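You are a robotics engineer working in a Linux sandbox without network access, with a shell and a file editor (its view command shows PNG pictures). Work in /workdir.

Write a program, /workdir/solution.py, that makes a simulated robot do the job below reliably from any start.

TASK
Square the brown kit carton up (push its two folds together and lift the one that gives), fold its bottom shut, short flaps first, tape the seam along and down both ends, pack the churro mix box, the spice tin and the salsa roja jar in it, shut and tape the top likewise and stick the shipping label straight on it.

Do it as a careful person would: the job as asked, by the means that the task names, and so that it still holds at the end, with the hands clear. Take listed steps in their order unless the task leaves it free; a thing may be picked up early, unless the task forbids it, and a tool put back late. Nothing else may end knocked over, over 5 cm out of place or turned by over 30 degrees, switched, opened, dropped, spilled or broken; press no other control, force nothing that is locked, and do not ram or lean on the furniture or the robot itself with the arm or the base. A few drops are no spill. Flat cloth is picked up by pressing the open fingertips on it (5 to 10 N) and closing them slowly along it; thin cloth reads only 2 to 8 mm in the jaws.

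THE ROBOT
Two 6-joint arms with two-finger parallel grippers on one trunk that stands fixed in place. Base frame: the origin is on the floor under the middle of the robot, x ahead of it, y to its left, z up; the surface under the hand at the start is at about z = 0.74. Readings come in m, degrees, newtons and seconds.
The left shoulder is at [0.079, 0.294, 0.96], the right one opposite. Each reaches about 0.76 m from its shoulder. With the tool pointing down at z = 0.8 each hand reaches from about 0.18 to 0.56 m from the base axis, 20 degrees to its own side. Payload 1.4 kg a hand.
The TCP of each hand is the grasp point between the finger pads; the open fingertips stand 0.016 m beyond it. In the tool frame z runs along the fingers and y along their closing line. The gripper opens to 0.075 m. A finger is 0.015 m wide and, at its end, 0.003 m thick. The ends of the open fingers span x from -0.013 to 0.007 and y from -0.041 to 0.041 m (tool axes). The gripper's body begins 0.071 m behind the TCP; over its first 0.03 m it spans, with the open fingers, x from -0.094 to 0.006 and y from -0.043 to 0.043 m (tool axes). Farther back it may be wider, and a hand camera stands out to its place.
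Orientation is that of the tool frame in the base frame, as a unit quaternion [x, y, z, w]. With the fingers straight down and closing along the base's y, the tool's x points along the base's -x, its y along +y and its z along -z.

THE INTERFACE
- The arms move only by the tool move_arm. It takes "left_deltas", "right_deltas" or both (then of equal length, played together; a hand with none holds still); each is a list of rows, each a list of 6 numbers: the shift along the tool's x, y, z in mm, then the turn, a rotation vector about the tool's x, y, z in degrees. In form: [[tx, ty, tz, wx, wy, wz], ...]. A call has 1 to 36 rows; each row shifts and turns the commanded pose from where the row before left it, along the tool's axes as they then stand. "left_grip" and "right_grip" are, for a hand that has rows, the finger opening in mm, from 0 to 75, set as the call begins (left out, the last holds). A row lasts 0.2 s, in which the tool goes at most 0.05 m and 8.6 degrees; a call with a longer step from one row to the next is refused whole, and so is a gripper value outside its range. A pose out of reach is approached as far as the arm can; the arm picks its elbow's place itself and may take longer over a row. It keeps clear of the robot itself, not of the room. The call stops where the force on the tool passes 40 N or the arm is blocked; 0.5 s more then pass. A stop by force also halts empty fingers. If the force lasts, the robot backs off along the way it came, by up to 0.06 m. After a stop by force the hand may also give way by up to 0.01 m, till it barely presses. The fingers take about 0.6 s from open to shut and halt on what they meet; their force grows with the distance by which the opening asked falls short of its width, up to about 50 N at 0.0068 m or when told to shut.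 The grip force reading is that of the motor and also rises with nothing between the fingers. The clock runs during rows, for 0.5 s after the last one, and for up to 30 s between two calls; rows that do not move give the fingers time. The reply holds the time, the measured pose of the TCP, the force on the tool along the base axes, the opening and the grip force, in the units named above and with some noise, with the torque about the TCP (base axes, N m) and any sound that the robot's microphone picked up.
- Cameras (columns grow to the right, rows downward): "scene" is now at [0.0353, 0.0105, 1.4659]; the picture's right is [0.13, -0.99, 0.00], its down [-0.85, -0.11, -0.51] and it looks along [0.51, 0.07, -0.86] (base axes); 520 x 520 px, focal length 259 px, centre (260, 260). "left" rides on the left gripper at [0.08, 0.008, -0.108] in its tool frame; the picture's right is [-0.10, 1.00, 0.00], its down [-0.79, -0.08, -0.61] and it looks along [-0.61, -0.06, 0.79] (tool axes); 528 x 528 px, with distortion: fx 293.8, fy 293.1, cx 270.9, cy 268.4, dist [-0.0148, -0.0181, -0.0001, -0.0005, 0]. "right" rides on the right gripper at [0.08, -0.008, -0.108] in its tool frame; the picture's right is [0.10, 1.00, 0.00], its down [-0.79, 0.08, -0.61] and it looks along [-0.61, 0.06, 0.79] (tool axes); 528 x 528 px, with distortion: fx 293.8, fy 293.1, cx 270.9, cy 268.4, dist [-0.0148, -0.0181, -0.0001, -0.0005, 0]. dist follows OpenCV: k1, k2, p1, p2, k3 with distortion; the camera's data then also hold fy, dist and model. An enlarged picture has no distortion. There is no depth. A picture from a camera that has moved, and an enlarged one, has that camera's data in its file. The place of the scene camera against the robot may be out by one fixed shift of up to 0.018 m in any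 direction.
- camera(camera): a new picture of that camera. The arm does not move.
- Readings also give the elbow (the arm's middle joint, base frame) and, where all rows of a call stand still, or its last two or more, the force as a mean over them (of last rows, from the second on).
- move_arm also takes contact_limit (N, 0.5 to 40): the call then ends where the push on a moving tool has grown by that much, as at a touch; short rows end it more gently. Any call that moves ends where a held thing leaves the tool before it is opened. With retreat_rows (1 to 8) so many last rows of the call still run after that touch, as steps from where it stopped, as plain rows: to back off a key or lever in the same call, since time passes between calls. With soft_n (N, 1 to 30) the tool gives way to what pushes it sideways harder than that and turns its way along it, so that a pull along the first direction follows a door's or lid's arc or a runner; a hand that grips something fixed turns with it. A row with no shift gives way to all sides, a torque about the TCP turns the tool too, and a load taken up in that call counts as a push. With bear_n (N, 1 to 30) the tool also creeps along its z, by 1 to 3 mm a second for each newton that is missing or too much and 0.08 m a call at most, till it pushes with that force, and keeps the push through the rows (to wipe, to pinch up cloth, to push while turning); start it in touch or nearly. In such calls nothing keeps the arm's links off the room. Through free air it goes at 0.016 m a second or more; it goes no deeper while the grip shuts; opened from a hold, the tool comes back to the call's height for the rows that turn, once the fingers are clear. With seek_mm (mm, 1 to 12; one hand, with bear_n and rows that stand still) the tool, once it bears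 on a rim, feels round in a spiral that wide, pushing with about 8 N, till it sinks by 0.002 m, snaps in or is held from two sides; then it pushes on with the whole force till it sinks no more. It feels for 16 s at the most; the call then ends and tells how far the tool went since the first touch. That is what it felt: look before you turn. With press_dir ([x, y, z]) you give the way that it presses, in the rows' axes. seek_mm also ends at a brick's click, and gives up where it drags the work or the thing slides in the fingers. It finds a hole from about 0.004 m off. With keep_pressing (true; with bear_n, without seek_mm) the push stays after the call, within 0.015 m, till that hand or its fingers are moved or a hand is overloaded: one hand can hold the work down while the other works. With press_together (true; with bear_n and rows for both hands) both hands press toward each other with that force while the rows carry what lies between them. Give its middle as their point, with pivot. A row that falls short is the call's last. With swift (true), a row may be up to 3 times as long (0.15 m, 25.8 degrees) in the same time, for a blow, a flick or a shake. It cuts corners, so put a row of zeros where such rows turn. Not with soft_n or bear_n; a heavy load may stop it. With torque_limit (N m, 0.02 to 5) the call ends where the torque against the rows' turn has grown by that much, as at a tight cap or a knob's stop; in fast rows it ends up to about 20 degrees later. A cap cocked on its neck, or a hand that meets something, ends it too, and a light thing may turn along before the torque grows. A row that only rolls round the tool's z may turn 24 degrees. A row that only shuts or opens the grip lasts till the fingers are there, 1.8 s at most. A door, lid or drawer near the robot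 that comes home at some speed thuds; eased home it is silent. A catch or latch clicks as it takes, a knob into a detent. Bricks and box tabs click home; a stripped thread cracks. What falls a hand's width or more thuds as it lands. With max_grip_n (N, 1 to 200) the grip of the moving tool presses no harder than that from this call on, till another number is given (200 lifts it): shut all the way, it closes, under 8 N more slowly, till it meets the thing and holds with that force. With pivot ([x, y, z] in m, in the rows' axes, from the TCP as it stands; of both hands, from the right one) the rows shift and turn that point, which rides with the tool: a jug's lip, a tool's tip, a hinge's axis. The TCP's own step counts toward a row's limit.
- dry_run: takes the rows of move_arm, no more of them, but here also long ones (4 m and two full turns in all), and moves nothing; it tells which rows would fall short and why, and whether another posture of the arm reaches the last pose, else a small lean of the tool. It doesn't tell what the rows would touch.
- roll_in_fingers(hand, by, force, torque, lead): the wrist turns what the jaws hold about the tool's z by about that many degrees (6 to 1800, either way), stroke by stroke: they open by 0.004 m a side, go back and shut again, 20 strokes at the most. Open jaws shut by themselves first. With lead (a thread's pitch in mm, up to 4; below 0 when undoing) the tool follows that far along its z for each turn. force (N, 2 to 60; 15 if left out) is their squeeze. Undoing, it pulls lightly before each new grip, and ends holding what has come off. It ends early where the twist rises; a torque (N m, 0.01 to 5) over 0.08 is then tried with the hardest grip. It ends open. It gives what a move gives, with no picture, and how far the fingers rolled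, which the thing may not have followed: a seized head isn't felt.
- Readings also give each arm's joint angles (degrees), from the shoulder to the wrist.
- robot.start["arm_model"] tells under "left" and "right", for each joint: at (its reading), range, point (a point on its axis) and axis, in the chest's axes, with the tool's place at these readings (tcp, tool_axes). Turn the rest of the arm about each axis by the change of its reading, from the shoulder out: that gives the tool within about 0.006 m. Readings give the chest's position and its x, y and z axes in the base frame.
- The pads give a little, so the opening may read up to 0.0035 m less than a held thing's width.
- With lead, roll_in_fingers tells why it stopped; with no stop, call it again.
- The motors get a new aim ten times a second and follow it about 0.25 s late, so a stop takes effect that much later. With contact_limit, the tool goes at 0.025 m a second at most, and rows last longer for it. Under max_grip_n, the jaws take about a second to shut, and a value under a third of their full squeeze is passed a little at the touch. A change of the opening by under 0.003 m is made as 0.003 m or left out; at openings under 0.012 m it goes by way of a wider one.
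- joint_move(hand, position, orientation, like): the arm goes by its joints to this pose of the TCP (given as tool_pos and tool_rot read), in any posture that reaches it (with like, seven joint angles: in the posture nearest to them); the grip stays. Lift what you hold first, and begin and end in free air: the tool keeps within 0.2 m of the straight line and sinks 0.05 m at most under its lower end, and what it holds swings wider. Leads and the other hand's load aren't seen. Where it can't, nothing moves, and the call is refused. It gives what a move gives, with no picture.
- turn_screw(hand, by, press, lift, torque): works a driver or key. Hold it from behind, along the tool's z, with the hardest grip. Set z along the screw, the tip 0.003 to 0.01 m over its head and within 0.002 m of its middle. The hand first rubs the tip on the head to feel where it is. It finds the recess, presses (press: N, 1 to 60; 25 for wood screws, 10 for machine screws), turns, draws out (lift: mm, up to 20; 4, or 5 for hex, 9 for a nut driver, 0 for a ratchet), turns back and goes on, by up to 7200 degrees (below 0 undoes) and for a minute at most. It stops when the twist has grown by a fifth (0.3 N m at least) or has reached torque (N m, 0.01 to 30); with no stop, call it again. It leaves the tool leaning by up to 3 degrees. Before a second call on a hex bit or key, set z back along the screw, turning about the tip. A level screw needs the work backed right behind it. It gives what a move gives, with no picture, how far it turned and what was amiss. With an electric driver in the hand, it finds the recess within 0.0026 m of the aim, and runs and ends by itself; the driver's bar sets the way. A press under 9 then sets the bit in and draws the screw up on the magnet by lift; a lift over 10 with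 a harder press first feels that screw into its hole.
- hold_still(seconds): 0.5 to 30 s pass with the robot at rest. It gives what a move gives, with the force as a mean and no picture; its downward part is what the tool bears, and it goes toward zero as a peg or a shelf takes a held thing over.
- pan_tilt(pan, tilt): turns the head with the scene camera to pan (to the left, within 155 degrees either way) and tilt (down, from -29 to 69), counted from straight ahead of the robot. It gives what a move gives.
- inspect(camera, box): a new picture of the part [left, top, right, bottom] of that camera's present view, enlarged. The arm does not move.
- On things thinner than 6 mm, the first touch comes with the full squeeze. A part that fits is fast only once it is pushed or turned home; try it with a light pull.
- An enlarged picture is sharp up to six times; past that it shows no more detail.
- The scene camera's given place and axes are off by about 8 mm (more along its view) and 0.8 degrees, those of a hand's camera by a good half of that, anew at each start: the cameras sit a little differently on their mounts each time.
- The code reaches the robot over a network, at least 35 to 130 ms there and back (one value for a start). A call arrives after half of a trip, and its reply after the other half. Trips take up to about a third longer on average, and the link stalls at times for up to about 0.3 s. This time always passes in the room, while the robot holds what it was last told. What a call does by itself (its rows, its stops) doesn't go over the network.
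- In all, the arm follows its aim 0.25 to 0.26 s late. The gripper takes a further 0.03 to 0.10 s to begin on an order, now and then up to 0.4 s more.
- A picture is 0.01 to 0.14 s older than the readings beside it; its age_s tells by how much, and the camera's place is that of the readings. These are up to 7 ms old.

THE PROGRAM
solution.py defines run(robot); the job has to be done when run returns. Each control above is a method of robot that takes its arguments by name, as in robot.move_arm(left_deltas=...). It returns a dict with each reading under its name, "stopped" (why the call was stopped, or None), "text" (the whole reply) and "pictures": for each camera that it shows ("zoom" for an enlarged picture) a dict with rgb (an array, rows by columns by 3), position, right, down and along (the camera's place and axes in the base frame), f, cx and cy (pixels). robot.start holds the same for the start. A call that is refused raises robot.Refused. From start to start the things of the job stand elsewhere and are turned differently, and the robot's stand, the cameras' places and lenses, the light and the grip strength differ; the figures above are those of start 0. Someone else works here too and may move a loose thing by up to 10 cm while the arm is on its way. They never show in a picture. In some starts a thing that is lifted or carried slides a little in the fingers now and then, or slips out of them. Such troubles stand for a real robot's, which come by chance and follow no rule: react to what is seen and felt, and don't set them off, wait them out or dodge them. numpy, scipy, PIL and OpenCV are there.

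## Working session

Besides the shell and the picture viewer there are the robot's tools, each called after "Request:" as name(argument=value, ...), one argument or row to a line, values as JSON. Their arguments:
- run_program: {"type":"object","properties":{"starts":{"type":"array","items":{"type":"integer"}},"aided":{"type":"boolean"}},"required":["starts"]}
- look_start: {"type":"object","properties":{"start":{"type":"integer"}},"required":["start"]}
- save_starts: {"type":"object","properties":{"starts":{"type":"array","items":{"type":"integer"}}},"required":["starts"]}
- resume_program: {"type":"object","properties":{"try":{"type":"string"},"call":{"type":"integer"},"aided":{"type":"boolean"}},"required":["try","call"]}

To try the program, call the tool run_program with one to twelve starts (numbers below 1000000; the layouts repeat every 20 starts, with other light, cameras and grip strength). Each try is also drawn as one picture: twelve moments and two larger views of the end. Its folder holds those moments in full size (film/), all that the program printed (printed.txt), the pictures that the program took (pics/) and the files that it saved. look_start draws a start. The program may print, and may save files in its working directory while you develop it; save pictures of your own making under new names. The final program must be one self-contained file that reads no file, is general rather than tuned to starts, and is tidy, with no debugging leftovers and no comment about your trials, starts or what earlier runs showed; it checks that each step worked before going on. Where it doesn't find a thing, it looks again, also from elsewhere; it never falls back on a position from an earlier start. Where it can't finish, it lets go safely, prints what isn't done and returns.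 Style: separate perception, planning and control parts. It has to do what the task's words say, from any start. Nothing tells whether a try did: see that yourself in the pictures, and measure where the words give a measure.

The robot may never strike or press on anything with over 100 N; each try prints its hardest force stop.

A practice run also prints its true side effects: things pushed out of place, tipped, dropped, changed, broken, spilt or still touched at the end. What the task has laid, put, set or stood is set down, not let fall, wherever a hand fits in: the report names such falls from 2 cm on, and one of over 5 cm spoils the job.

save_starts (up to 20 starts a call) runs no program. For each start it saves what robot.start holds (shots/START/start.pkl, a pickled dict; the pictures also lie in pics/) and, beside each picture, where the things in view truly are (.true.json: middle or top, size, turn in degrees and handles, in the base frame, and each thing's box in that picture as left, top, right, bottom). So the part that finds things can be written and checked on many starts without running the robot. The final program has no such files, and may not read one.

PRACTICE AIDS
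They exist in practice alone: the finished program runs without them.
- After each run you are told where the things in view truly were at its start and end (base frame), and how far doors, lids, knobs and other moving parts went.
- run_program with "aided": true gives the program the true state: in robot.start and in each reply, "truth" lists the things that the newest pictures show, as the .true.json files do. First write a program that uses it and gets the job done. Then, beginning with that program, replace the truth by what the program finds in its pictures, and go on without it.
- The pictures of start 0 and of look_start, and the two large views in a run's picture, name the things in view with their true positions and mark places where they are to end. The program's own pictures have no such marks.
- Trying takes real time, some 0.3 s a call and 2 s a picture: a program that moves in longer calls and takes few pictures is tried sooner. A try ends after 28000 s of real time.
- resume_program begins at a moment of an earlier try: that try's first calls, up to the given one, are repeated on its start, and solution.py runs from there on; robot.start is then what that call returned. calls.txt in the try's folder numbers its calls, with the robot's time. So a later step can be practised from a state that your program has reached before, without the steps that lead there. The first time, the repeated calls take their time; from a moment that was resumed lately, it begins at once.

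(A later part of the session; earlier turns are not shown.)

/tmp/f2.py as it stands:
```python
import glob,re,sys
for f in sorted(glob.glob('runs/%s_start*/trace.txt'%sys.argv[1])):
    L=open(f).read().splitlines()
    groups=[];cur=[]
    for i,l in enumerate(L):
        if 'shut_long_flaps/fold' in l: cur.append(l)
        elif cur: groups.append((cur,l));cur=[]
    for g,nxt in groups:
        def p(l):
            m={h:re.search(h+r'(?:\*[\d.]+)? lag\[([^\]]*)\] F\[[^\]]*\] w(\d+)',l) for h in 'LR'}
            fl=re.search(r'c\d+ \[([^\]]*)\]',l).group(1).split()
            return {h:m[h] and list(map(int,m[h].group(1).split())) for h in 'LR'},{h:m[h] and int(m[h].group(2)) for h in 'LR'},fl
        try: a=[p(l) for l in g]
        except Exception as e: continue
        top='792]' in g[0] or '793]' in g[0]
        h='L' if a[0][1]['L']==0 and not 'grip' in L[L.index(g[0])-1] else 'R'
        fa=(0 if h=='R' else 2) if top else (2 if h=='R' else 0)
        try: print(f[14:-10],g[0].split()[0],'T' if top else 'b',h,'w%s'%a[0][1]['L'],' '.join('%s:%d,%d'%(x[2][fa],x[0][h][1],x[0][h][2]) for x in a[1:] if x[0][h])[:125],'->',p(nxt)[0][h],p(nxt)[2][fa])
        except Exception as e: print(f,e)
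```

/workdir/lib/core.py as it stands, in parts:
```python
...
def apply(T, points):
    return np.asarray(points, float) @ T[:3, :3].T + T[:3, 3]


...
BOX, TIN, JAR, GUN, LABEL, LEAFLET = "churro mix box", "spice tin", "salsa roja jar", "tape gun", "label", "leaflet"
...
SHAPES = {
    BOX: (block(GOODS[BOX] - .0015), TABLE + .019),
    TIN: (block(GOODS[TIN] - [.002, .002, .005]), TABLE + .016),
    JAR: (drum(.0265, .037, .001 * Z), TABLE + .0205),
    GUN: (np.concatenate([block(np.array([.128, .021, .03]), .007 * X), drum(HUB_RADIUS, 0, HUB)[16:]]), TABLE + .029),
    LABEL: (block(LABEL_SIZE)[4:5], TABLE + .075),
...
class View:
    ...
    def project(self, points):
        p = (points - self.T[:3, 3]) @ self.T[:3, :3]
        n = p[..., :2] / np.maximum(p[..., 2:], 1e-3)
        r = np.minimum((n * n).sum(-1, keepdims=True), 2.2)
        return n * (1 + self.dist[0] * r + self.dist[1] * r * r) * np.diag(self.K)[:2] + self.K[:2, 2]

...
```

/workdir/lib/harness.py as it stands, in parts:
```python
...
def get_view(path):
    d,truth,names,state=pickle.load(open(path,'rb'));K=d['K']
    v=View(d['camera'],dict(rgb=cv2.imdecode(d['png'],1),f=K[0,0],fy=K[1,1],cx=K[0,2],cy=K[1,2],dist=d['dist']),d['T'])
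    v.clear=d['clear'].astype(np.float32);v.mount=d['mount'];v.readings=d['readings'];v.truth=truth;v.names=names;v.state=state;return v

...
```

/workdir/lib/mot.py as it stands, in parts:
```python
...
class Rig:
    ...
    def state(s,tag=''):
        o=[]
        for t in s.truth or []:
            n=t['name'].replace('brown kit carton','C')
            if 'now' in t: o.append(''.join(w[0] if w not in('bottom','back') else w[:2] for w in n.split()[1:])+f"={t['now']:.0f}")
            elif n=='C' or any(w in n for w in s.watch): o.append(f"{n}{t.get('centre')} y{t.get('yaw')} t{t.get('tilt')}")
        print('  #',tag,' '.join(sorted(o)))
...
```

```bash
cd /workdir; python /tmp/f2.py 057 | grep " R " | cut -c1-170; echo; python /tmp/f2.py 055 | grep " R " | cut -c1-150 | head -20
```

```text
1 143 b R w2 26:-9,-13 38:-6,-12 42:4,-2 42:16,9 51:11,5 84:5,-1 -> [6, 6, -9] 90
1 360 T R w2 31:-12,-18 41:-6,-15 44:4,-3 51:11,6 82:3,-2 -> [5, 4, -11] 90
10 143 b R w3 26:-12,-14 38:-8,-13 41:2,-4 42:14,8 57:4,0 80:0,-2 -> [7, 1, -13] 90
10 198 b R wNone 63:-12,-11 67:-2,-2 78:1,1 -> [2, 0, -13] 90
13 154 b R w3 27:-12,-15 39:-6,-14 42:5,-2 43:14,8 55:10,2 80:5,1 -> [6, 6, -9] 90
14 150 b R w3 26:-8,-13 39:-6,-13 42:3,-2 49:11,7 68:-5,-5 44:-25,5 -> [17, -35, -47] 90
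14 200 b R w2 63:-9,-10 68:-2,-3 80:3,4 -> [2, 3, -9] 90
14 289 b R wNone 60:-12,-12 66:-5,-3 76:6,5 -> [4, 4, -9] 90
16 141 b R w2 31:-7,-11 40:0,-9 43:9,1 53:-1,-1 45:-23,-12 30:-27,-29 24:-22,-27 -24:20,-1 -5:-36,-36 -5:-35,-36 -5:-30,-33 -5:-28,-33 -5:- -> [-1, 0, 0] -5
16 184 b R wNone -4:-17,-21 -4:-14,-13 -4:-2,-9 -> [32, -17, -68] -4
16 235 b R wNone -4:-17,-20 -4:-12,-13 -4:-1,-8 -> [33, -16, -67] -4
16 282 b R wNone -4:-16,-20 -4:-13,-12 -4:-2,-9 -> [32, -16, -67] -4
17 132 b R w2 30:-10,-13 39:-4,-11 43:7,-1 48:16,9 76:-10,-5 12:-11,11 -> [16, 12, -31] -26
17 175 b R w2 42:5,5 44:14,15 59:5,4 86:3,-1 -> [5, 4, -7] 90
17 396 T R w3 34:-14,-15 42:-4,-12 45:6,1 60:6,4 83:-3,0 -> [4, -2, -9] 90
2 150 b R w3 31:-9,-12 41:-2,-10 49:3,-2 60:-13,-4 31:-32,-29 31:-20,-28 14:4,12 -> [14, -17, -20] 59
2 194 b R w2 64:-10,-12 70:-7,-6 85:-5,-1 -> [2, -5, -10] 90
2 238 b R wNone 62:-10,-12 68:-3,-3 81:0,1 -> [3, 0, -10] 90
2 439 T R w3 32:-11,-14 43:-6,-12 59:-6,-9 27:-45,-34 27:-44,-34 27:-42,-34 27:-39,-33 27:-37,-32 27:-35,-32 27:-36,-32 27:-36,-32 27:-37, -> [10, -37, -33] 27
2 480 T R w3 43:-4,-7 48:7,0 55:11,9 59:6,5 81:-5,1 -> [2, -4, -11] 90
4 112 b R w3 29:-10,-11 38:-4,-9 41:6,2 56:11,5 85:3,-1 -> [5, 4, -8] 90
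4 329 T R w3 30:-11,-13 40:-5,-11 44:6,0 72:-12,-4 90:-27,-6 -> [6, -26, -9] 90
4 363 T R wNone 68:-11,-12 74:-8,-5 85:-9,0 -> [3, -10, -9] 90
5 148 b R w2 32:-10,-13 40:-2,-10 42:7,1 54:12,8 78:-18,-9 33:-32,-29 18:-20,-24 -29:21,-4 -5:-34,-34 -5:-34,-35 -5:-28,-31 -5:-27,-33 -5: -> [-1, 0, 0] -5
5 186 b R wNone -5:-17,-20 -5:-12,-13 -5:-3,-9 -> [30, -15, -68] -5
5 213 b R wNone -5:-17,-20 -5:-13,-13 -5:-3,-10 -> [29, -15, -68] -5
5 265 b R wNone -5:-17,-20 -5:-12,-12 -5:-2,-9 -> [30, -15, -67] -5
6 143 b R w3 31:-10,-11 39:-2,-8 42:8,2 56:12,7 38:-34,-16 21:-26,-26 20:-23,-25 19:-21,-26 -29:19,-4 -> [19, 8, -38] -46
6 191 b R w2 43:7,4 49:12,14 64:3,2 85:-2,0 -> [4, -1, -6] 90
8 167 b R w2 30:-10,-14 39:-4,-11 42:7,-1 50:14,7 74:-8,-4 4:-8,9 -> [23, -7, -50] -28
8 200 b R wNone 41:0,5 21:-2,0 6:2,-16 -> [30, -21, -65] 6
9 140 b R w3 29:-9,-14 39:-3,-11 42:6,-1 51:14,7 78:-11,-8 11:-10,9 -> [18, 7, -46] -40
9 183 b R wNone 36:-3,7 39:8,3 5:1,-17 -> [30, -14, -63] 5
9 227 b R w2 41:4,1 41:15,12 50:9,6 57:17,10 39:4,-5 20:0,0 -> [0, 0, 0] 20
9 251 b R w2 45:6,0 52:9,9 59:5,4 74:6,6 -> [-1, 4, -9] 90
9 434 T R w3 35:-16,-18 42:-4,-13 51:1,-3 77:-25,-13 36:-47,-37 36:-43,-36 36:-41,-35 36:-41,-36 36:-40,-35 36:-38,-35 36:-38,-34 36:-39,- -> [9, -38, -33] 36
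9 466 T R w3 48:-9,-11 55:-1,-4 62:5,4 76:2,5 -> [-1, 1, -11] 90

0 123 b R w3 25:-9,-13 39:-6,-13 37:7,0 51:12,6 72:-11,-3 88:-12,-1 -> [2, -11, -6] 90
11 146 b R w2 20:-13,-16 33:-10,-13 33:2,-5 32:16,7 37:11,5 38:21,10 -> [27, 20, -44] 18
11 189 b R wNone 17:-15,-15 17:-11,-11 17:-4,-10 -> [31, -24, -56] 17
11 237 b R wNone 17:-16,-14 17:-11,-11 17:-3,-8 -> [32, -39, -62] 17
11 280 b R wNone -3:-15,-15 -3:-10,-11 -3:-4,-10 -> [31, -38, -64] -3
12 153 b R w3 28:-7,-12 39:-3,-11 39:9,3 51:-1,0 76:-21,-5 78:-21,-7 80:-21,-10 81:-15,-10 90:3,-4 -> [3, 3, -6] 90
14 131 b R w3 25:-8,-12 39:-5,-12 39:5,0 55:10,3 82:1,0 -> [6, 2, -9] 90
14 182 b R wNone 90:-17,-14 90:-9,-8 90:1,-5 -> [5, 1, -9] 90
14 233 b R wNone 90:-18,-12 90:-7,-8 90:2,-5 -> [4, 2, -9] 90
14 299 b R wNone 90:-19,-13 90:-8,-9 90:1,-6 -> [5, 1, -9] 90
14 481 T R w3 27:-11,-12 38:-4,-11 44:5,-2 59:3,1 84:-5,-4 -> [4, -7, -13] 90
14 534 T R wNone 61:-9,-9 69:-3,-2 81:2,1 -> [6, -2, -13] 90
15 138 b R w3 30:-9,-12 39:-4,-10 39:10,1 61:6,4 88:-11,-2 -> [4, -8, -7] 90
15 340 T R w3 30:-9,-11 39:-1,-9 46:7,-1 59:8,4 87:-4,-4 -> [6, -6, -11] 90
17 120 b R w2 30:-11,-12 40:-4,-10 39:9,0 57:13,4 88:-8,-1 -> [4, -5, -7] 90
17 329 T R w3 32:-12,-13 38:-2,-7 46:7,0 62:5,3 90:-9,-7 -> [5, -8, -10] 90
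17 420 T R wNone 90:-17,-12 90:-9,-8 90:2,-4 -> [7, -2, -10] 90
17 500 T R wNone 90:-18,-16 90:-12,-10 90:-4,-6 -> [7, -5, -10] 90
17 577 T R wNone 90:-18,-17 90:-12,-11 90:-5,-6 -> [4, -6, -10] 90
18 167 b R w2 23:-10,-13 37:-8,-13 35:5,-2 38:17,9 51:10,2 80:1,0 -> [7, 3, -10] 90
```

```bash
cd /workdir; diff <(sed -n '/^ALONG_SEAM/,/^def gun_pose/p' /tmp/src_055/54_carton.py) <(sed -n '/^ALONG_SEAM/,/^def gun_pose/p' src/54_carton.py); diff <(sed -n '/def fold(/,/def crease/p' /tmp/src_055/80_job.py) <(sed -n '/def fold(/,/def crease/p' src/80_job.py); cat src/10_arm.py | sed -n 1,140p
```

```text
33c33
<     axes = np.concatenate([R @ np.array([rot(X, roll * share) for share in (1, 1, 1, .7, .35, 0)]) @ pins[:, None] for roll in (0, 15, 30)])
---
>     axes = np.concatenate([R @ np.array([rot(X, roll * share) for share in (1, 1, 1, 1, .8, 0)]) @ pins[:, None] for roll in (0, 15, 30, 42)])
37,38c37,40
<     merits = touching(RIGHT, right[:, [*range(count + 1), count - 1]],
<                       [boards(angle + 25, 0) for angle, _ in PLOUGHING] + [boards(0, 0), boards(90, 25) + boards(90, 45) + boards(90, 65)], solids)
---
>     merits = touching(RIGHT, right, [boards(angle + 25, 0) for angle, _ in PLOUGHING] + [boards(0, 0)], solids)
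>     swinging = sheets([carton.but(long=angle).faces()[9] for angle in (30, 45)])
>     passing = clearance(*arm_balls(RIGHT, inverse(RIGHT, right[:, count - 1])[0], hand_balls(0)), swinging)
>     merits = np.minimum(merits, (passing - .014) / .018)
8,10c8,11
<         origin, sway, force = rig.lag(other), np.zeros(3), (least + .5) * pushes[k]
<         for _ in range(len(poses) + 7):
<             paths = {hand: [Aim(shifted(leaning_into(poses[k], pushes[k], .007), sway), force)]}
---
>         inward, last = unit(pushes[0] * [1, 1, 0]), len(poses) - 1
>         origin, sway, farther, force = rig.lag(other), np.zeros(3), 0., (least + .5) * pushes[k]
>         for _ in range(len(poses) + 9):
>             paths = {hand: [Aim(shifted(leaning_into(poses[k], pushes[k], .007), sway + farther * inward), force)]}
17,18c18,19
<             if k == len(poses) - 1:
<                 return sway
---
>             if k == last and lag @ (inward - Z) < .019:
>                 return sway + farther * inward
21,22c22,26
<             k += int(lag @ pushes[k] < .009 and abs(lag @ np.cross(pushes[k], self.carton.lid[:3, 0])) < .012)
<             force = pushing * pushes[k] + aside / max(1, np.linalg.norm(aside) / 4)
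---
>             if k == last:  # the tip has slid down the flap toward its crease
>                 k, farther, pushing, aside = last - 2, farther + .01, least, 0 * Z
>             else:
>                 k += int(lag @ pushes[k] < .009 and abs(lag @ np.cross(pushes[k], self.carton.lid[:3, 0])) < .012)
>             force = pushing * pushes[k] + aside / max(1, np.linalg.norm(aside) / (2 if k == last else 4))


# ======================================================================================
# The arms: kinematics and shape
# ======================================================================================

HANDS = LEFT, RIGHT = "left", "right"
SIDE = {LEFT: 1, RIGHT: -1}
OTHER = {LEFT: RIGHT, RIGHT: LEFT}
LIMITS = np.array([[-148, 173], [-88, 118], [2, 175], [-88, 88], [2, 178], [-118, 118.]])
STIFFNESS = np.array([80, 80, 80, 10, 10, 10.])  # of the joints, N m / rad
UPPER_ARM, FOREARM, FOREARM_RISE, WRIST, HAND, HAND_OFFSET = .264, .245, .06, .074, .1663, .044
OPEN = .075


def chain(hand, q):
    """Tool pose, joint places and joint axes for joint angles of shape (..., 6)."""
    s = SIDE[hand]
    q1, q2, q3, q4, q5, q6 = np.moveaxis(np.radians(q), -1, 0)[..., None]
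    out = np.cos(q1) * X - s * np.sin(q1) * Y
    across = np.cos(q1) * Y + s * np.sin(q1) * X
    base = np.array([.06, .3 * s, .96]) + 0 * out
    shoulder = base + .02 * out
    elbow = shoulder + UPPER_ARM * (np.sin(q2) * out + np.cos(q2) * Z)
    c, d = np.sin(q2 + q3), -np.cos(q2 + q3)
    cuff = elbow + FOREARM * (c * out - d * Z) + FOREARM_RISE * (d * out + c * Z)
    c, d = np.sin(q2 + q3 + q4), -np.cos(q2 + q3 + q4)
    ahead, under = c * out - d * Z, -d * out - c * Z
    wrist = cuff + WRIST * ahead
    z = ahead * np.sin(q5) - s * across * np.cos(q5)
    x = under * np.cos(q6) - s * np.cross(z, under) * np.sin(q6)
    T = np.zeros(out.shape[:-1] + (4, 4))
    T[..., :3, :] = np.stack([x, np.cross(z, x), z, wrist + HAND * z + HAND_OFFSET * x], -1)
    T[..., 3, 3] = 1
    places = np.stack([base, shoulder, elbow, cuff, wrist, wrist], -2)
    axes = np.stack([-s * Z + 0 * out, across, across, across, -s * under, -s * z], -2)
    return T, places, axes


def forward(hand, q):
    return chain(hand, q)[0]


def inverse(hand, T):
    """Joint angles for tool poses (..., 4, 4) and their margin to the limits (negative: out of reach)."""
    s = SIDE[hand]
    T = np.asarray(T)
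    x, z = T[..., :3, 0], T[..., :3, 2]
    w = T[..., :3, 3] - HAND * z - HAND_OFFSET * x - [.06, .3 * s, .96]
    out = unit(w * [1, 1, 0])
    across = np.cross(Z, out)
    pitch = np.arctan2(-z[..., 2], (z * out).sum(-1))
    pitch = np.where(pitch < -1.75, pitch + 2 * np.pi, pitch)
    r = (w * out).sum(-1) - .02 - WRIST * np.cos(pitch)
    h = w[..., 2] + WRIST * np.sin(pitch)
    a, b, d = UPPER_ARM, np.hypot(FOREARM, FOREARM_RISE), np.hypot(r, h)
    bend = np.arccos(np.clip((d * d - a * a - b * b) / (2 * a * b), -1, 1))
    q2 = np.arctan2(r, h) - np.arctan2(b * np.sin(bend), a + b * np.cos(bend))
    q3 = bend + np.arctan2(FOREARM_RISE, FOREARM)
    under = -np.sin(pitch)[..., None] * out - np.cos(pitch)[..., None] * Z
    q = np.degrees(np.stack([
        -s * np.arctan2(out[..., 1], out[..., 0]), q2, q3, pitch - q2 - q3 + np.pi / 2,
        np.pi / 2 + s * np.arcsin(np.clip((z * across).sum(-1), -1, 1)),
        -s * np.arctan2((x * np.cross(z, under)).sum(-1), (x * under).sum(-1))], -1))
    margin = np.minimum(q - LIMITS[:, 0], LIMITS[:, 1] - q).min(-1)
    return q, np.minimum(margin, np.degrees(bend) - 12 - 1000 * np.maximum(d - a - b, 0))


def reaching(hand, T):
    """The joint angles for a pose that is in reach or nearly so."""
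    q = np.clip(inverse(hand, T)[0], *LIMITS.T)
    if (np.array(gap(forward(hand, q), T)) > [.025, 12]).any():
        raise Failure(f"a pose is out of the {hand} arm's reach")
    return q


def raised(hand, T, height):
    """The pose lifted by the height, or by as much of it as the arm can."""
    poses = np.array([shifted(T, up * Z) for up in np.linspace(height, 0, 5)])
    return poses[np.minimum(inverse(hand, poses)[1], 0).argmax()]


def jacobian(hand, q, local):
    """How a point of the tool moves with the joints (..., 3, 6), per radian."""
    T, places, axes = chain(hand, q)
    return np.swapaxes(np.cross(axes, apply_all(T, local)[..., None, :] - places), -1, -2)


def give(hand, q, local, force):
    """The angles by which the soft joints yield when a point of the tool exerts a force."""
    return np.degrees((jacobian(hand, q, local) * np.asarray(force)[..., None]).sum(-2) / STIFFNESS)


def straining(hand, q, local, force):
    """The give for as much of a force as the arm can exert without counting as blocked, and that share of the force."""
    yielding = give(hand, q, local, force)
    A, B = forward(hand, q), forward(hand, q + yielding)
    distance = np.linalg.norm(A[..., :3, 3] - B[..., :3, 3], axis=-1)
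    angle = np.degrees(np.arccos(np.clip(((A * B)[..., :3, :3].sum((-1, -2)) - 1) / 2, -1, 1)))
    excess = np.max([distance / .135, angle / 24, (distance - .0027 * np.linalg.norm(force, axis=-1)) / .07], 0)
    share = 1 / np.maximum(excess, 1)
    return share[..., None] * yielding, share


def compliance(hand, q, local):
    """How far a point of the tool gives way to a force (3 x 3, m / N)."""
    J = jacobian(hand, q, local)
    return J / STIFFNESS @ J.T


def fingertip(width=0., finger=0):
    """The end of one finger (1 or -1), or the middle between both (0), in the tool frame."""
    return np.array([-.002, finger * (width / 2 + .0015), .016])


def finger_edges(width):
    """Points along the edges of both fingers, in the tool frame."""
    return np.array([(x, f * (width / 2 + y), .016 - back) for back in np.arange(0, .066, .002) for f in (-1, 1)
                     for x in (.005, -.008 - 1.3 * back) for y in (0, .003 + .3 * back)])


def hand_balls(width):
    """The hand as balls (x, y, z, radius) in the tool frame."""
    slices = [(.013, .003, (.002, -.005)), (.002, .005, (0, -.01, -.021)),
              (-.012, .007, (-.002, -.014, -.026, -.037)), (-.028, .0105, (-.005, -.022, -.039, -.055)),
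              (-.048, .015, (-.01, -.033, -.056, -.079))]
    balls = [(x, f * (width / 2 + r - .001), z, r) for z, r, xs in slices for x in xs for f in (-1, 1)]
    balls += [(x, y, -.085, .021) for x in (-.075, -.044, -.013) for y in (-.024, .024)]
    balls += [(x, 0, -.064, .016) for x in (-.078, -.044, -.01)] + [(-.044, 0, z, .035) for z in (-.12, -.145, -.17)]
    return np.array(balls + [(.08, 0, -.115, .019)] + [(x, 0, -.12, .011) for x in (.01, .031, .052)])


def arm_balls(hand, q, tool_balls):
    """Middles (..., n, 3) and radii (n) of the balls of an arm and of what rides on its tool."""
    T, places, axes = chain(hand, q)
    riding = np.einsum("...ij,nj->...ni", T[..., :3, :3], tool_balls[:, :3]) + T[..., None, :3, 3]
    links = [(1, t) for t in (0, .25, .5, .75)] + [(2, t) for t in (0, .2, .4, .6, .8)] + [(3, 0), (3, .5)]
    fixed = np.stack([places[..., k, :] * (1 - t) + places[..., k + 1, :] * t for k, t in links], -2)
    motor = np.stack([places[..., 4, :] + SIDE[hand] * out * axes[..., 4, :] for out in (.04, .072)], -2)
    return np.concatenate([riding, fixed, motor], -2), np.r_[tool_balls[:, 3], [.05] * 9, .042, .04, .038, .038]
```

```bash
cd /workdir; python /tmp/f2.py 057 | grep " L " | cut -c1-200; grep -h "lift_off" runs/057_start*/trace.txt | grep "shut_long" | sed 's/.*L lag/L lag/' | cut -c1-130 | head -40
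```

```text
1 154 b L w0 18:2,-7 31:-2,-8 38:-14,2 52:-2,-2 66:-5,0 78:-3,5 -> [9, -12, 0] 90
1 371 T L w0 18:3,-6 32:-1,-5 48:-6,-3 62:-7,0 72:-6,7 -> [0, -13, -1] 90
10 154 b L w0 18:2,-8 31:-2,-8 40:-10,3 51:-3,-3 64:-5,1 79:-3,2 -> [9, -11, -2] 90
10 208 b L w0 58:5,-8 66:1,-1 77:-2,6 -> [2, -9, 0] 90
13 165 b L w0 20:2,-9 32:-2,-9 45:-9,-1 70:-8,-5 82:-6,1 -> [8, -14, 1] 90
14 161 b L w0 3:14,-6 3:5,1 5:5,13 6:3,12 1:-25,-71 1:4,-40 1:-1,-37 -> [-23, -14, -42] -8
14 208 b L w0 36:-10,3 41:-20,5 56:-15,-2 56:-14,-3 59:-12,-4 59:-12,-4 60:-12,-5 60:-12,-4 61:-11,-4 73:-10,4 -> [10, -18, -1] 90
14 299 b L w0 60:4,-8 70:0,-2 85:0,1 -> [1, -8, -1] 90
16 201 b L w0 -51:19,-23 -51:8,-35 -51:23,-13 -51:15,-27 -51:19,-18 -51:12,-24 -51:0,-29 -51:10,-24 -51:-14,-36 -> [-39, -35, -67] -51
16 250 b L w0 -51:5,-12 -51:-4,-16 -51:6,-6 -51:-3,-20 -51:5,-9 -51:-9,-21 -> [-40, -34, -68] -51
16 297 b L w0 -51:6,-13 -51:-5,-18 -51:6,-7 -51:-4,-19 -51:9,-5 -51:-8,-21 -51:11,-4 -51:-10,-22 -51:14,-2 -51:-14,-26 -51:20,-1 -51:-20,-3 -> [0, 1, 0] -51
17 143 b L w0 2:18,-16 2:5,-36 2:20,-17 2:15,-23 2:10,-22 2:1,-26 2:6,-24 2:-11,-33 -> [-24, -11, -44] -12
17 184 b L w0 34:-12,6 38:-10,3 44:-21,4 63:-15,-5 63:-15,-5 64:-13,-5 65:-12,-5 65:-12,-5 67:-9,-5 80:-6,1 -> [6, -15, 0] 90
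17 406 T L w0 17:2,-6 33:1,-7 46:-7,-3 64:-6,-2 71:-6,7 -> [1, -14, -1] 90
2 163 b L w0 -4:10,4 -2:5,11 -1:6,10 2:3,-46 2:10,-33 2:3,-22 2:-7,-31 -> [-25, -13, -41] -8
2 202 b L w0 33:-6,6 41:-19,4 47:-16,1 48:-14,0 48:-14,0 48:-14,0 48:-14,-1 48:-14,-1 48:-14,-1 48:-14,-1 48:-14,-1 48:-14,-2 48:-14,-2 48 -> [5, -4, 6] 37
2 248 b L w0 44:-7,-2 56:-9,4 78:-3,3 -> [8, -12, 0] 90
2 493 T L w0 18:3,-10 32:-1,-9 45:-7,-6 60:-8,-2 70:-5,5 -> [-1, -14, -2] 90
4 124 b L w0 17:0,-9 31:-2,-8 39:-12,1 52:-2,-4 66:-6,0 79:-3,4 -> [8, -14, 0] 90
4 341 T L w0 16:3,-6 32:-1,-6 48:-5,-4 61:-7,0 64:-6,12 -> [5, -38, 5] 64
4 374 T L w0 58:5,-6 67:1,-1 75:-1,6 -> [-1, -9, -2] 90
5 228 b L w0 -6:20,-23 -6:9,-34 -6:22,-17 -6:13,-27 -6:17,-20 -6:0,-29 -6:11,-23 -6:-2,-35 -6:11,-23 -6:-5,-38 -6:14,-25 -6:-7,-38 -6:14,- -> [1, 0, 1] -6
5 280 b L w0 -6:8,-12 -6:0,-15 -6:8,-8 -6:0,-12 -6:-1,-9 -> [-43, -29, -64] -6
6 158 b L w0 2:16,-22 2:1,-43 2:26,-19 2:17,-25 4:12,-21 2:1,-31 2:3,-29 2:-8,-31 -> [-40, -30, -61] -2
6 200 b L w0 34:-10,9 42:-5,3 63:-3,1 73:-1,8 -> [4, -9, -1] 90
8 178 b L w0 15:7,-9 17:2,-1 36:-4,-8 42:-18,-4 42:-18,-3 33:-1,-3 35:-8,-6 -> [-41, -33, -60] 20
8 210 b L w0 21:-3,-12 21:-6,-9 22:-5,-5 22:-6,-4 -> [-31, -42, -65] 19
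9 151 b L w0 2:19,-20 2:4,-38 2:22,-17 2:12,-26 2:15,-20 2:2,-26 2:8,-25 2:-10,-30 -> [-23, -11, -42] -9
9 193 b L w0 12:-3,-3 14:-12,-4 15:-13,-9 15:-14,-9 15:-14,-9 15:-14,-10 15:-14,-10 15:-14,-11 15:-14,-12 15:-14,-12 15:-14,-12 15:-14,-12 -> [0, -4, 3] 12
9 260 b L w0 36:-15,2 45:-5,4 60:-2,7 77:2,5 -> [8, -8, -2] 90
9 476 T L w0 20:4,-11 34:0,-11 48:-6,-7 63:-5,-3 74:0,2 -> [0, -10, -5] 90
L lag[8 -14 -2] F[2 -2 17] w42 R lag[-1 0 -0] F[-0 -4 -1] w0 | [369 -136 866] -90 90 c87 [90 93 90 91]  
L lag[-2 -16 -3] F[1 -4 18] w42 R lag[-2 1 1] F[1 -9 -2] w0 | [533 -125 792] -86 90 c87 [90 91 89 92]  
L lag[7 -10 -4] F[1 -3 17] w42 R lag[1 -0 -3] F[1 -9 -3] w0 | [367 -144 866] -89 90 c88 [90 91 90 90]  
L lag[-1 -9 -3] F[1 -2 18] w42 R lag[-0 4 1] F[1 -5 -3] w0 | [357 -145 866] -90 90 c88 [90 92 90 91]  
L lag[7 -14 -1] F[1 -3 18] w42 R lag[0 0 -0] F[-0 -6 -4] w0 | [362 -134 866] -89 90 c87 [89 90 90 90]  
L lag[-50 -43 -85] F[-1 -3 3] w42 R lag[-0 0 -2] F[-0 1 -1] w0 | [419 -188 866] -83 90 c88 [-2 91 86 91]  
L lag[8 -19 -5] F[2 -4 17] w42 R lag[-2 -1 1] F[-0 -4 -1] w0 | [389 -147 866] -86 90 c88 [90 91 53 93]  
L lag[-1 -8 -5] F[-1 -4 16] w42 R lag[-1 -2 2] F[0 7 3] w0 | [385 -153 866] -83 90 c87 [90 91 90 91]  
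L lag[-59 -49 -94] F[0 -0 0] w42 R lag[-1 0 -2] F[1 5 1] w0 | [174 710 15] -23 7 c87 [-51 90 -4 88]  
L lag[-60 -50 -95] F[-2 -2 -0] w42 R lag[-1 1 -3] F[-0 1 -1] w0 | [174 710 15] -23 7 c87 [-51 90 -4 88]  
L lag[-58 -49 -93] F[-2 -3 -1] w42 R lag[1 -0 -4] F[-2 -5 -2] w0 | [397 -212 866] -82 90 c87 [-1 95 -5 88]  
L lag[5 -16 -2] F[2 -3 18] w42 R lag[1 1 -2] F[-0 -9 -3] w0 | [379 -140 866] -86 90 c88 [90 94 90 91]  
L lag[-2 -15 -3] F[-2 -4 20] w42 R lag[-2 -3 -3] F[-0 -1 -2] w0 | [528 -126 792] -86 90 c88 [90 91 88 94]  
L lag[-52 -45 -89] F[-2 -2 2] w41 R lag[-1 1 -4] F[0 -1 -1] w0 | [427 -195 866] -85 90 c88 [-2 91 52 92]  
L lag[7 -14 -4] F[-0 -3 19] w42 R lag[-1 1 -1] F[-0 -5 -1] w0 | [381 -141 866] -86 90 c87 [90 91 90 92]  
L lag[-3 -17 -5] F[0 -4 19] w42 R lag[-2 1 -1] F[-1 6 1] w0 | [516 -134 792] -90 90 c87 [90 91 88 94]  
L lag[8 -15 -4] F[1 -3 18] w42 R lag[3 0 -3] F[0 -1 -1] w0 | [362 -142 866] -91 90 c87 [90 90 90 91]  
L lag[-3 -35 -3] F[-3 -5 20] w41 R lag[-1 2 -1] F[-2 6 -0] w0 | [522 -138 792] -92 90 c87 [56 90 90 93]  
L lag[-3 -10 -5] F[0 -4 19] w42 R lag[1 -1 -1] F[0 -5 -2] w0 | [521 -138 792] -92 90 c87 [90 91 90 94]  
L lag[-67 -48 -92] F[-1 -1 0] w42 R lag[-2 -1 -4] F[0 -6 -2] w0 | [354 552 2] 62 0 c87 [-6 91 -5 87]  
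L lag[-64 -50 -92] F[-1 -1 1] w42 R lag[1 0 -3] F[0 -3 -1] w0 | [412 -212 866] -76 90 c87 [-2 101 -10 86]  
L lag[3 -12 -3] F[2 0 19] w42 R lag[-2 -1 1] F[0 -7 -3] w0 | [390 -134 866] -87 90 c88 [90 91 90 90]  
L lag[-43 -75 -54] F[-2 -12 12] w41 R lag[2 12 -6] F[-0 0 -1] w0 | [404 -149 866] -91 90 c92 [34 95 -4 91]  
L lag[-30 -70 -62] F[-1 -7 9] w41 R lag[3 0 -6] F[2 -4 -3] w0 | [373 -81 866] -125 90 c87 [38 91 6 91]  
L lag[-60 -49 -91] F[-1 -0 1] w42 R lag[-1 -1 -4] F[-0 3 -1] w0 | [397 -223 866] -83 90 c87 [-1 93 -5 91]  
L lag[7 -10 -6] F[2 -3 17] w42 R lag[-1 -2 -1] F[0 -4 -3] w0 | [364 -142 866] -91 90 c89 [90 93 90 92]  
L lag[-2 -13 -8] F[0 -4 18] w42 R lag[-0 -4 -5] F[1 -7 -2] w0 | [530 -132 792] -90 90 c89 [91 94 89 97]  
```

```bash
cd /workdir; grep -A1 -h "lay_label" runs/057_start9/trace.txt | sed 's/| .*//' | cut -c1-150 | head -30; echo; for s in 1 17 4 2; do grep -A1 -h "lay_label" runs/057_start$s/trace.txt | grep -v "^--" | sed 's/| .*//' | cut -c1-150 | sed -n 5,10p; grep "confirm label" runs/057_start$s/log.txt | tail -2 | head -1; done;  grep "confirm label" runs/057_start9/log.txt
```

```text
537 866s lay_label/rest/travel R lag[1 1 2] F[2 2 3] w75 
539 868s lay_label/travel/grip L lag[3 -3 3] F[-1 -0 1] w20 
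   label [[0.627, 0.05, 0.815], -93.0, 0] tip [214 522 1017]
542 871s stick_label/lay_label/travel L lag[-1 4 -0] F[2 1 -0] w20 
   label [[0.627, 0.05, 0.815], -93.0, 0] tip [544 56 837]
545 872s stick_label/lay_label/settle L lag[-2 -3 -6] F[1 2 -2] w20 
   label [[0.627, 0.05, 0.815], -93.0, 0] tip [537 56 832]
548 873s stick_label/lay_label/stroke L lag[-1 -8 4] F[-8 -18 12] w20 
   label [[0.627, 0.05, 0.815], -93.0, 0] tip [571 54 819]
551 875s stick_label/lay_label/grip L lag[-1 -13 -5] F[-6 -19 10] w0 
   label [[0.627, 0.05, 0.816], -92.0, 0] tip [566 54 810]
554 877s stick_label/lay_label/stroke L lag[0 1 -8] F[-1 -2 -2] w0 
   label [[0.627, 0.05, 0.815], -92.0, 0] tip [579 52 877]
557 881s stick_label/lay_label/travel L lag[3 0 -2] F[2 2 1] w0 
   label [[0.627, 0.05, 0.815], -92.0, 0] tip [412 -120 957]
--
565 887s lay_label/travel/grip L lag[4 -3 -2] F[-1 1 -0] w20 
   label [[0.627, 0.05, 0.815], -92.0, 0] tip [214 521 1012]
568 890s stick_label/lay_label/travel L lag[-0 1 0] F[1 0 3] w20 
   label [[0.627, 0.05, 0.815], -92.0, 0] tip [541 54 838]
571 892s stick_label/lay_label/stroke L lag[-1 -8 3] F[-9 -24 13] w20 
   label [[0.627, 0.05, 0.815], -92.0, 0] tip [571 53 818]
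574 893s stick_label/lay_label/grip L lag[-1 -13 -5] F[-7 -17 9] w0 
   label [[0.627, 0.05, 0.817], -92.0, 0] tip [566 53 810]
577 895s stick_label/lay_label/stroke L lag[-0 -1 -8] F[-1 -3 0] w0 
   label [[0.627, 0.05, 0.815], -92.0, 0] tip [578 53 877]
580 899s stick_label/lay_label/travel L lag[0 1 -3] F[-2 -6 -1] w0 
   label [[0.627, 0.05, 0.815], -92.0, 0] tip [414 -116 956]
--
588 905s lay_label/travel/grip L lag[-2 3 1] F[-1 0 0] w20 

   label [[0.615, 0.09, 0.815], -77.0, 0] tip [522 86 832]
443 782s stick_label/lay_label/settle L lag[-1 0 -1] F[-0 -1 2] w20 
   label [[0.615, 0.09, 0.815], -77.0, 0] tip [523 86 830]
446 784s stick_label/lay_label/stroke L lag[2 -2 2] F[-0 -1 0] w20 
   label [[0.616, 0.09, 0.815], -77.0, 0] tip [563 81 817]
449 785s stick_label/lay_label/grip L lag[0 1 5] F[-1 -1 2] w0 
[436 776s]  confirm label True [607 87 -78] [-8 -3 -1]
   label [[0.615, 0.225, 0.815], -90.0, 0] tip [528 217 829]
479 804s stick_label/lay_label/settle L lag[-0 0 -2] F[0 -0 -1] w20 
   label [[0.615, 0.225, 0.815], -90.0, 0] tip [530 220 828]
482 806s stick_label/lay_label/stroke L lag[3 -0 1] F[-1 -3 4] w20 
   label [[0.615, 0.225, 0.815], -90.0, 0] tip [572 216 816]
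485 807s stick_label/lay_label/grip L lag[4 1 6] F[0 -3 1] w0 
[472 799s]  confirm label True [614 219 -90] [-1 -6 -0]
   label [[0.581, 0.188, 0.815], -97.0, 0] tip [491 200 839]
444 721s stick_label/lay_label/settle L lag[0 -0 -2] F[0 0 2] w20 
   label [[0.581, 0.188, 0.815], -97.0, 0] tip [489 199 836]
447 723s stick_label/lay_label/stroke L lag[2 -0 -1] F[-1 -3 3] w20 
   label [[0.581, 0.188, 0.815], -97.0, 0] tip [528 193 814]
450 724s stick_label/lay_label/grip L lag[2 4 10] F[-0 -2 2] w0 
[437 716s]  confirm label True [570 191 -96] [-11 3 1]
   label [[0.615, 0.075, 0.815], -90.0, 0] tip [519 92 834]
586 876s stick_label/lay_label/settle L lag[0 0 -2] F[-0 -2 2] w20 
   label [[0.615, 0.075, 0.815], -90.0, 0] tip [522 92 829]
589 878s stick_label/lay_label/stroke L lag[-1 -4 0] F[-1 -7 4] w20 
   label [[0.615, 0.075, 0.815], -90.0, 0] tip [559 82 815]
592 879s stick_label/lay_label/grip L lag[-0 -1 5] F[-1 -1 1] w0 
[579 871s]  confirm label True [605 77 -90] [-10 2 0]
[21 20s]  confirm label True [620 50 -93] [-7 -0 0]
[538 866s]  confirm label True [621 51 -93] [-6 1 0]
[560 881s]  confirm label True [620 51 -92] [-7 1 -0]
[564 885s]  confirm label True [621 50 -92] [-6 0 -0]
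[583 899s]  confirm label True [621 51 -92] [-6 1 -0]
[587 903s]  confirm label True [621 50 -92] [-6 0 -0]
[604 916s]  confirm label True [621 50 -92] [-7 0 -0]
[623 931s]  confirm label True [621 51 -92] [-7 1 0]
```

```bash
cd /workdir; python dev/vw.py 057:9:549 057:9:550 057:9:552 057:9:553 057:2:590 057:2:591 >/dev/null 2>&1; ls runs/057_start9/view_5[45]*; cat dev/vw.py
```

```text
runs/057_start9/view_540.pkl
runs/057_start9/view_541.pkl
runs/057_start9/view_543.pkl
runs/057_start9/view_544.pkl
runs/057_start9/view_546.pkl
runs/057_start9/view_547.pkl
runs/057_start9/view_549.pkl
runs/057_start9/view_550.pkl
runs/057_start9/view_552.pkl
runs/057_start9/view_553.pkl
runs/057_start9/view_555.pkl
runs/057_start9/view_556.pkl
runs/057_start9/view_558.pkl
runs/057_start9/view_559.pkl
"""python dev/vw.py RUN START n n n ... -> m.png"""
import sys;sys.path.insert(0,'/workdir/lib')
from harness import *
ims=[]
for a in sys.argv[1:]:
    r,s,n=a.split(':');v=get_view(f'/workdir/runs/{int(r):03d}_start{s}/view_{int(n):03d}.pkl');im=cv2.resize(v.rgb[...,::-1],(440,440));cv2.putText(im,a,(4,16),0,.5,(0,255,255),1);ims.append(im)
c=min(len(ims),3 if len(ims)!=4 else 2)
while len(ims)%c: ims.append(ims[0]*0)
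cv2.imwrite('/workdir/m.png',np.vstack([np.hstack(ims[i:i+c]) for i in range(0,len(ims),c)]))
```

View /workdir/m.png

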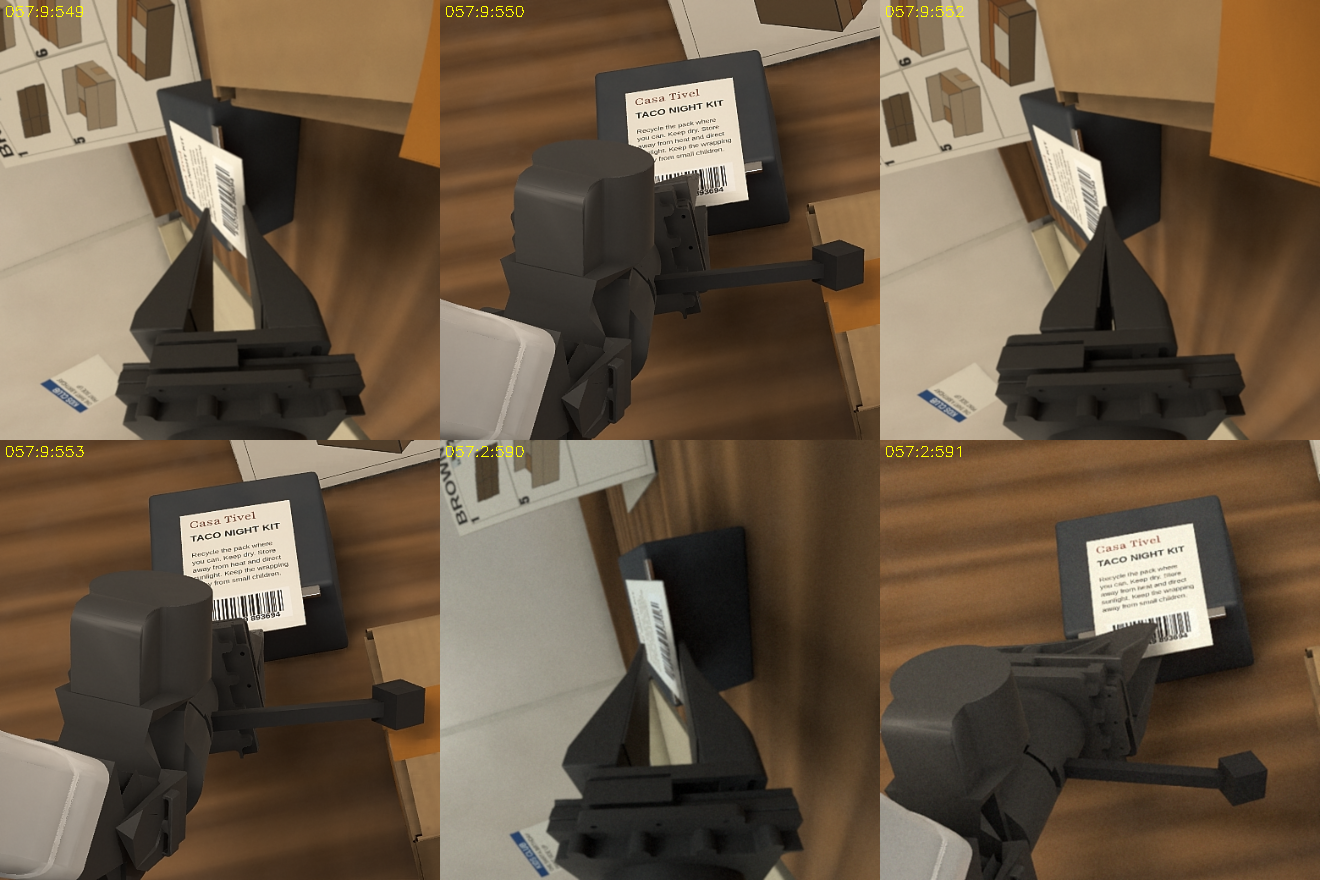

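```bash
cd /workdir; cat > /tmp/z.py <<'E'
import sys;sys.path.insert(0,'/workdir/lib')
from harness import *
ims=[]
for a in sys.argv[1:]:
    r,s,n=a.split(':');v=get_view(f'/workdir/runs/{int(r):03d}_start{s}/view_{int(n):03d}.pkl');im=v.rgb[...,::-1].copy()
    im=(255*(im/255.)**.55).astype(np.uint8)
    k=3;x0,y0=180,120
    big=cv2.resize(im[y0:y0+200,x0:x0+170],None,fx=2.6,fy=2.6,interpolation=cv2.INTER_CUBIC)
    L=v.state[1][LABEL]
    for P,c in ((apply(L,SHAPES[LABEL][0][0]),(0,0,255)),):
        uv=(v.project(P)-[x0,y0])*2.6;cv2.polylines(big,[uv.astype(np.int32)],True,c,1)
    cv2.putText(big,a,(4,16),0,.5,(0,255,255),1);ims.append(big)
cv2.imwrite('/workdir/m.png',np.vstack([np.hstack(ims[i:i+3]) for i in range(0,len(ims),3)]))
E
python /tmp/z.py 057:9:546 057:9:549 057:9:552 057:2:587 057:2:590 057:2:593
```

```text
(no output)
```

View /workdir/m.png

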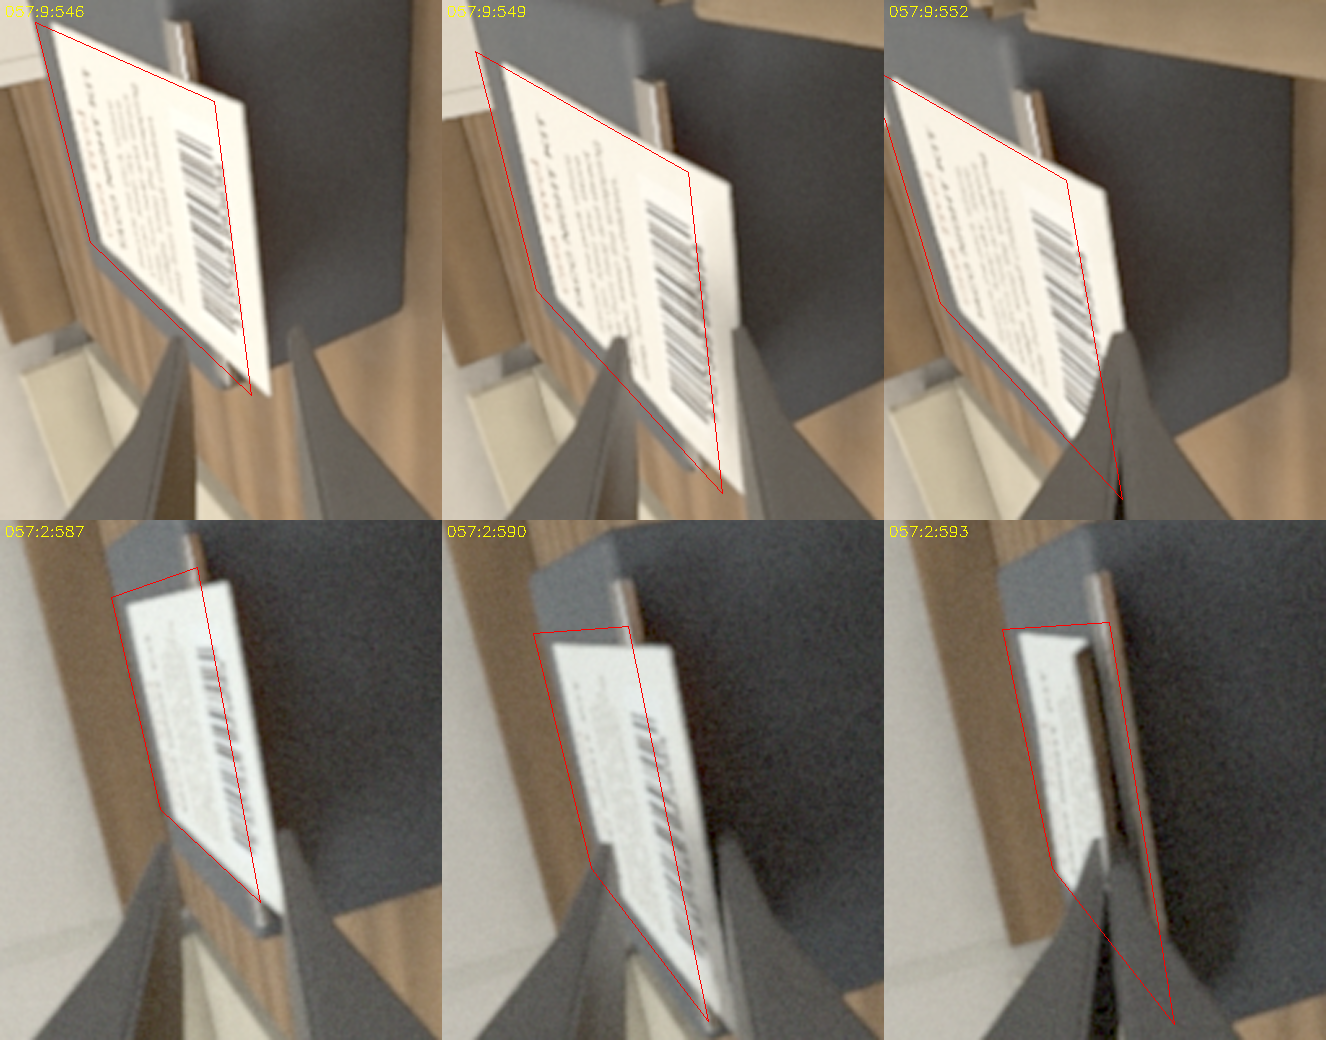

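```bash
cd /workdir; grep -n "def merit" -A22 src/50_room.py; grep -n "PLOUGHING\|HOLDING_GAP\|PINCH" src/*.py | cut -c1-110
```

```text
103:def merit(hand, strokes, balls, solids, enough=.02):
104-    """For strokes (n, steps, 4, 4): positive where all steps are in reach and clear, 1 where they amply are."""
105-    strokes = np.asarray(strokes)
106-    result = np.minimum((inverse(hand, strokes)[1].min(-1) - 3) / 12, 1)
107-    for part in np.array_split(np.flatnonzero(result > 0), 1 + len(result) * strokes.shape[1] // 2000):
108-        if len(part):
109-            result[part] = np.minimum(result[part], ease(hand, strokes[part], balls, solids)[1].min(-1) / enough)
110-    return result
111-
112-
113-def joint_line(hand, a, b, step=.02):
114-    """Joint angles from a to b, so close that no part of the arm jumps farther than the step."""
115-    travel = np.radians(np.abs(b - a)) @ [.5, .5, .4, .28, .22, .14]
116-    return np.linspace(a, b, 2 + int(travel / step))
117-
118-
119-def find_route(hand, start, goal, balls, solids, other, known=(), ample=.025):
120-    """Joint waypoints from start to goal that keep clear of the obstacles and of the other arm's balls; known ones are tried too."""
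121-    def room(q):
122-        own = arm_balls(hand, q, balls)
123-        return np.minimum(clearance(*own, solids), apart(own, other) - .01)
124-
125-    ends = np.array([start, goal])
src/54_carton.py:327:PLOUGHING = [(0, .06), (18, .056), (36, .054), (54, .055), (72, .056), (90, .053)]
src/54_carton.py:328:GRIPPING_GAP, HOLDING_GAP = .06, .042  # of the left fingers round the near flap, and on 
src/54_carton.py:336:    strokes, _, _, pushes = against_flap(carton, "back" if hand == LEFT else "front", PLO
src/54_carton.py:343:    R, count = carton.lid[:3, :3], len(PLOUGHING)
src/54_carton.py:362:    merits = touching(RIGHT, right, [boards(angle + 25, 0) for angle, _ in PLOUGHING] + [
src/54_carton.py:378:    spot = on_flap(carton, "back", *PLOUGHING[-1], ALONG_SEAM[LEFT])[0][None]
src/54_carton.py:380:                           *(at_tips(twisted(0, roll), spot, fingertip(HOLDING_GAP, -1)) 
src/54_carton.py:382:    merits = touching(LEFT, left, [boards(90, angle + 25) for angle, _ in PLOUGHING], sol
src/54_carton.py:387:                             {LEFT: hand_balls(HOLDING_GAP), RIGHT: hand_balls(0)}, .02, 
src/56_packing.py:95:PINCH, PINCH_GAP = np.array([0, -.042, 0]), .02  # where the fingertips meet on the label
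src/56_packing.py:103:    flat = np.array([placed(rot(Z, yaw) @ frame(Y, side * X), fingertip(), PINCH + .02 *
src/56_packing.py:106:    picks = graded(merit(LEFT, strokes, hand_balls(PINCH_GAP), solids + boards, .005), n
src/56_packing.py:110:        arc = [spot @ pose([0, ahead, up]) @ about(PINCH, X, -tilt) for ahead, up in ((.
src/80_job.py:271:        k, least = 1 + sum(angle < bent - 5 for angle, _ in PLOUGHING[1:]), 6 if bent < 5 el
src/80_job.py:279:            self.note_carton(self.carton.but(long=np.maximum(self.carton.long, flap * SPRUNG
src/80_job.py:381:        rig.stroke({LEFT: spreading[2:]}, openings={LEFT: HOLDING_GAP})
src/80_job.py:541:        rig.travel({LEFT: backed(pinch, .045)}, {LEFT: PINCH_GAP})
```

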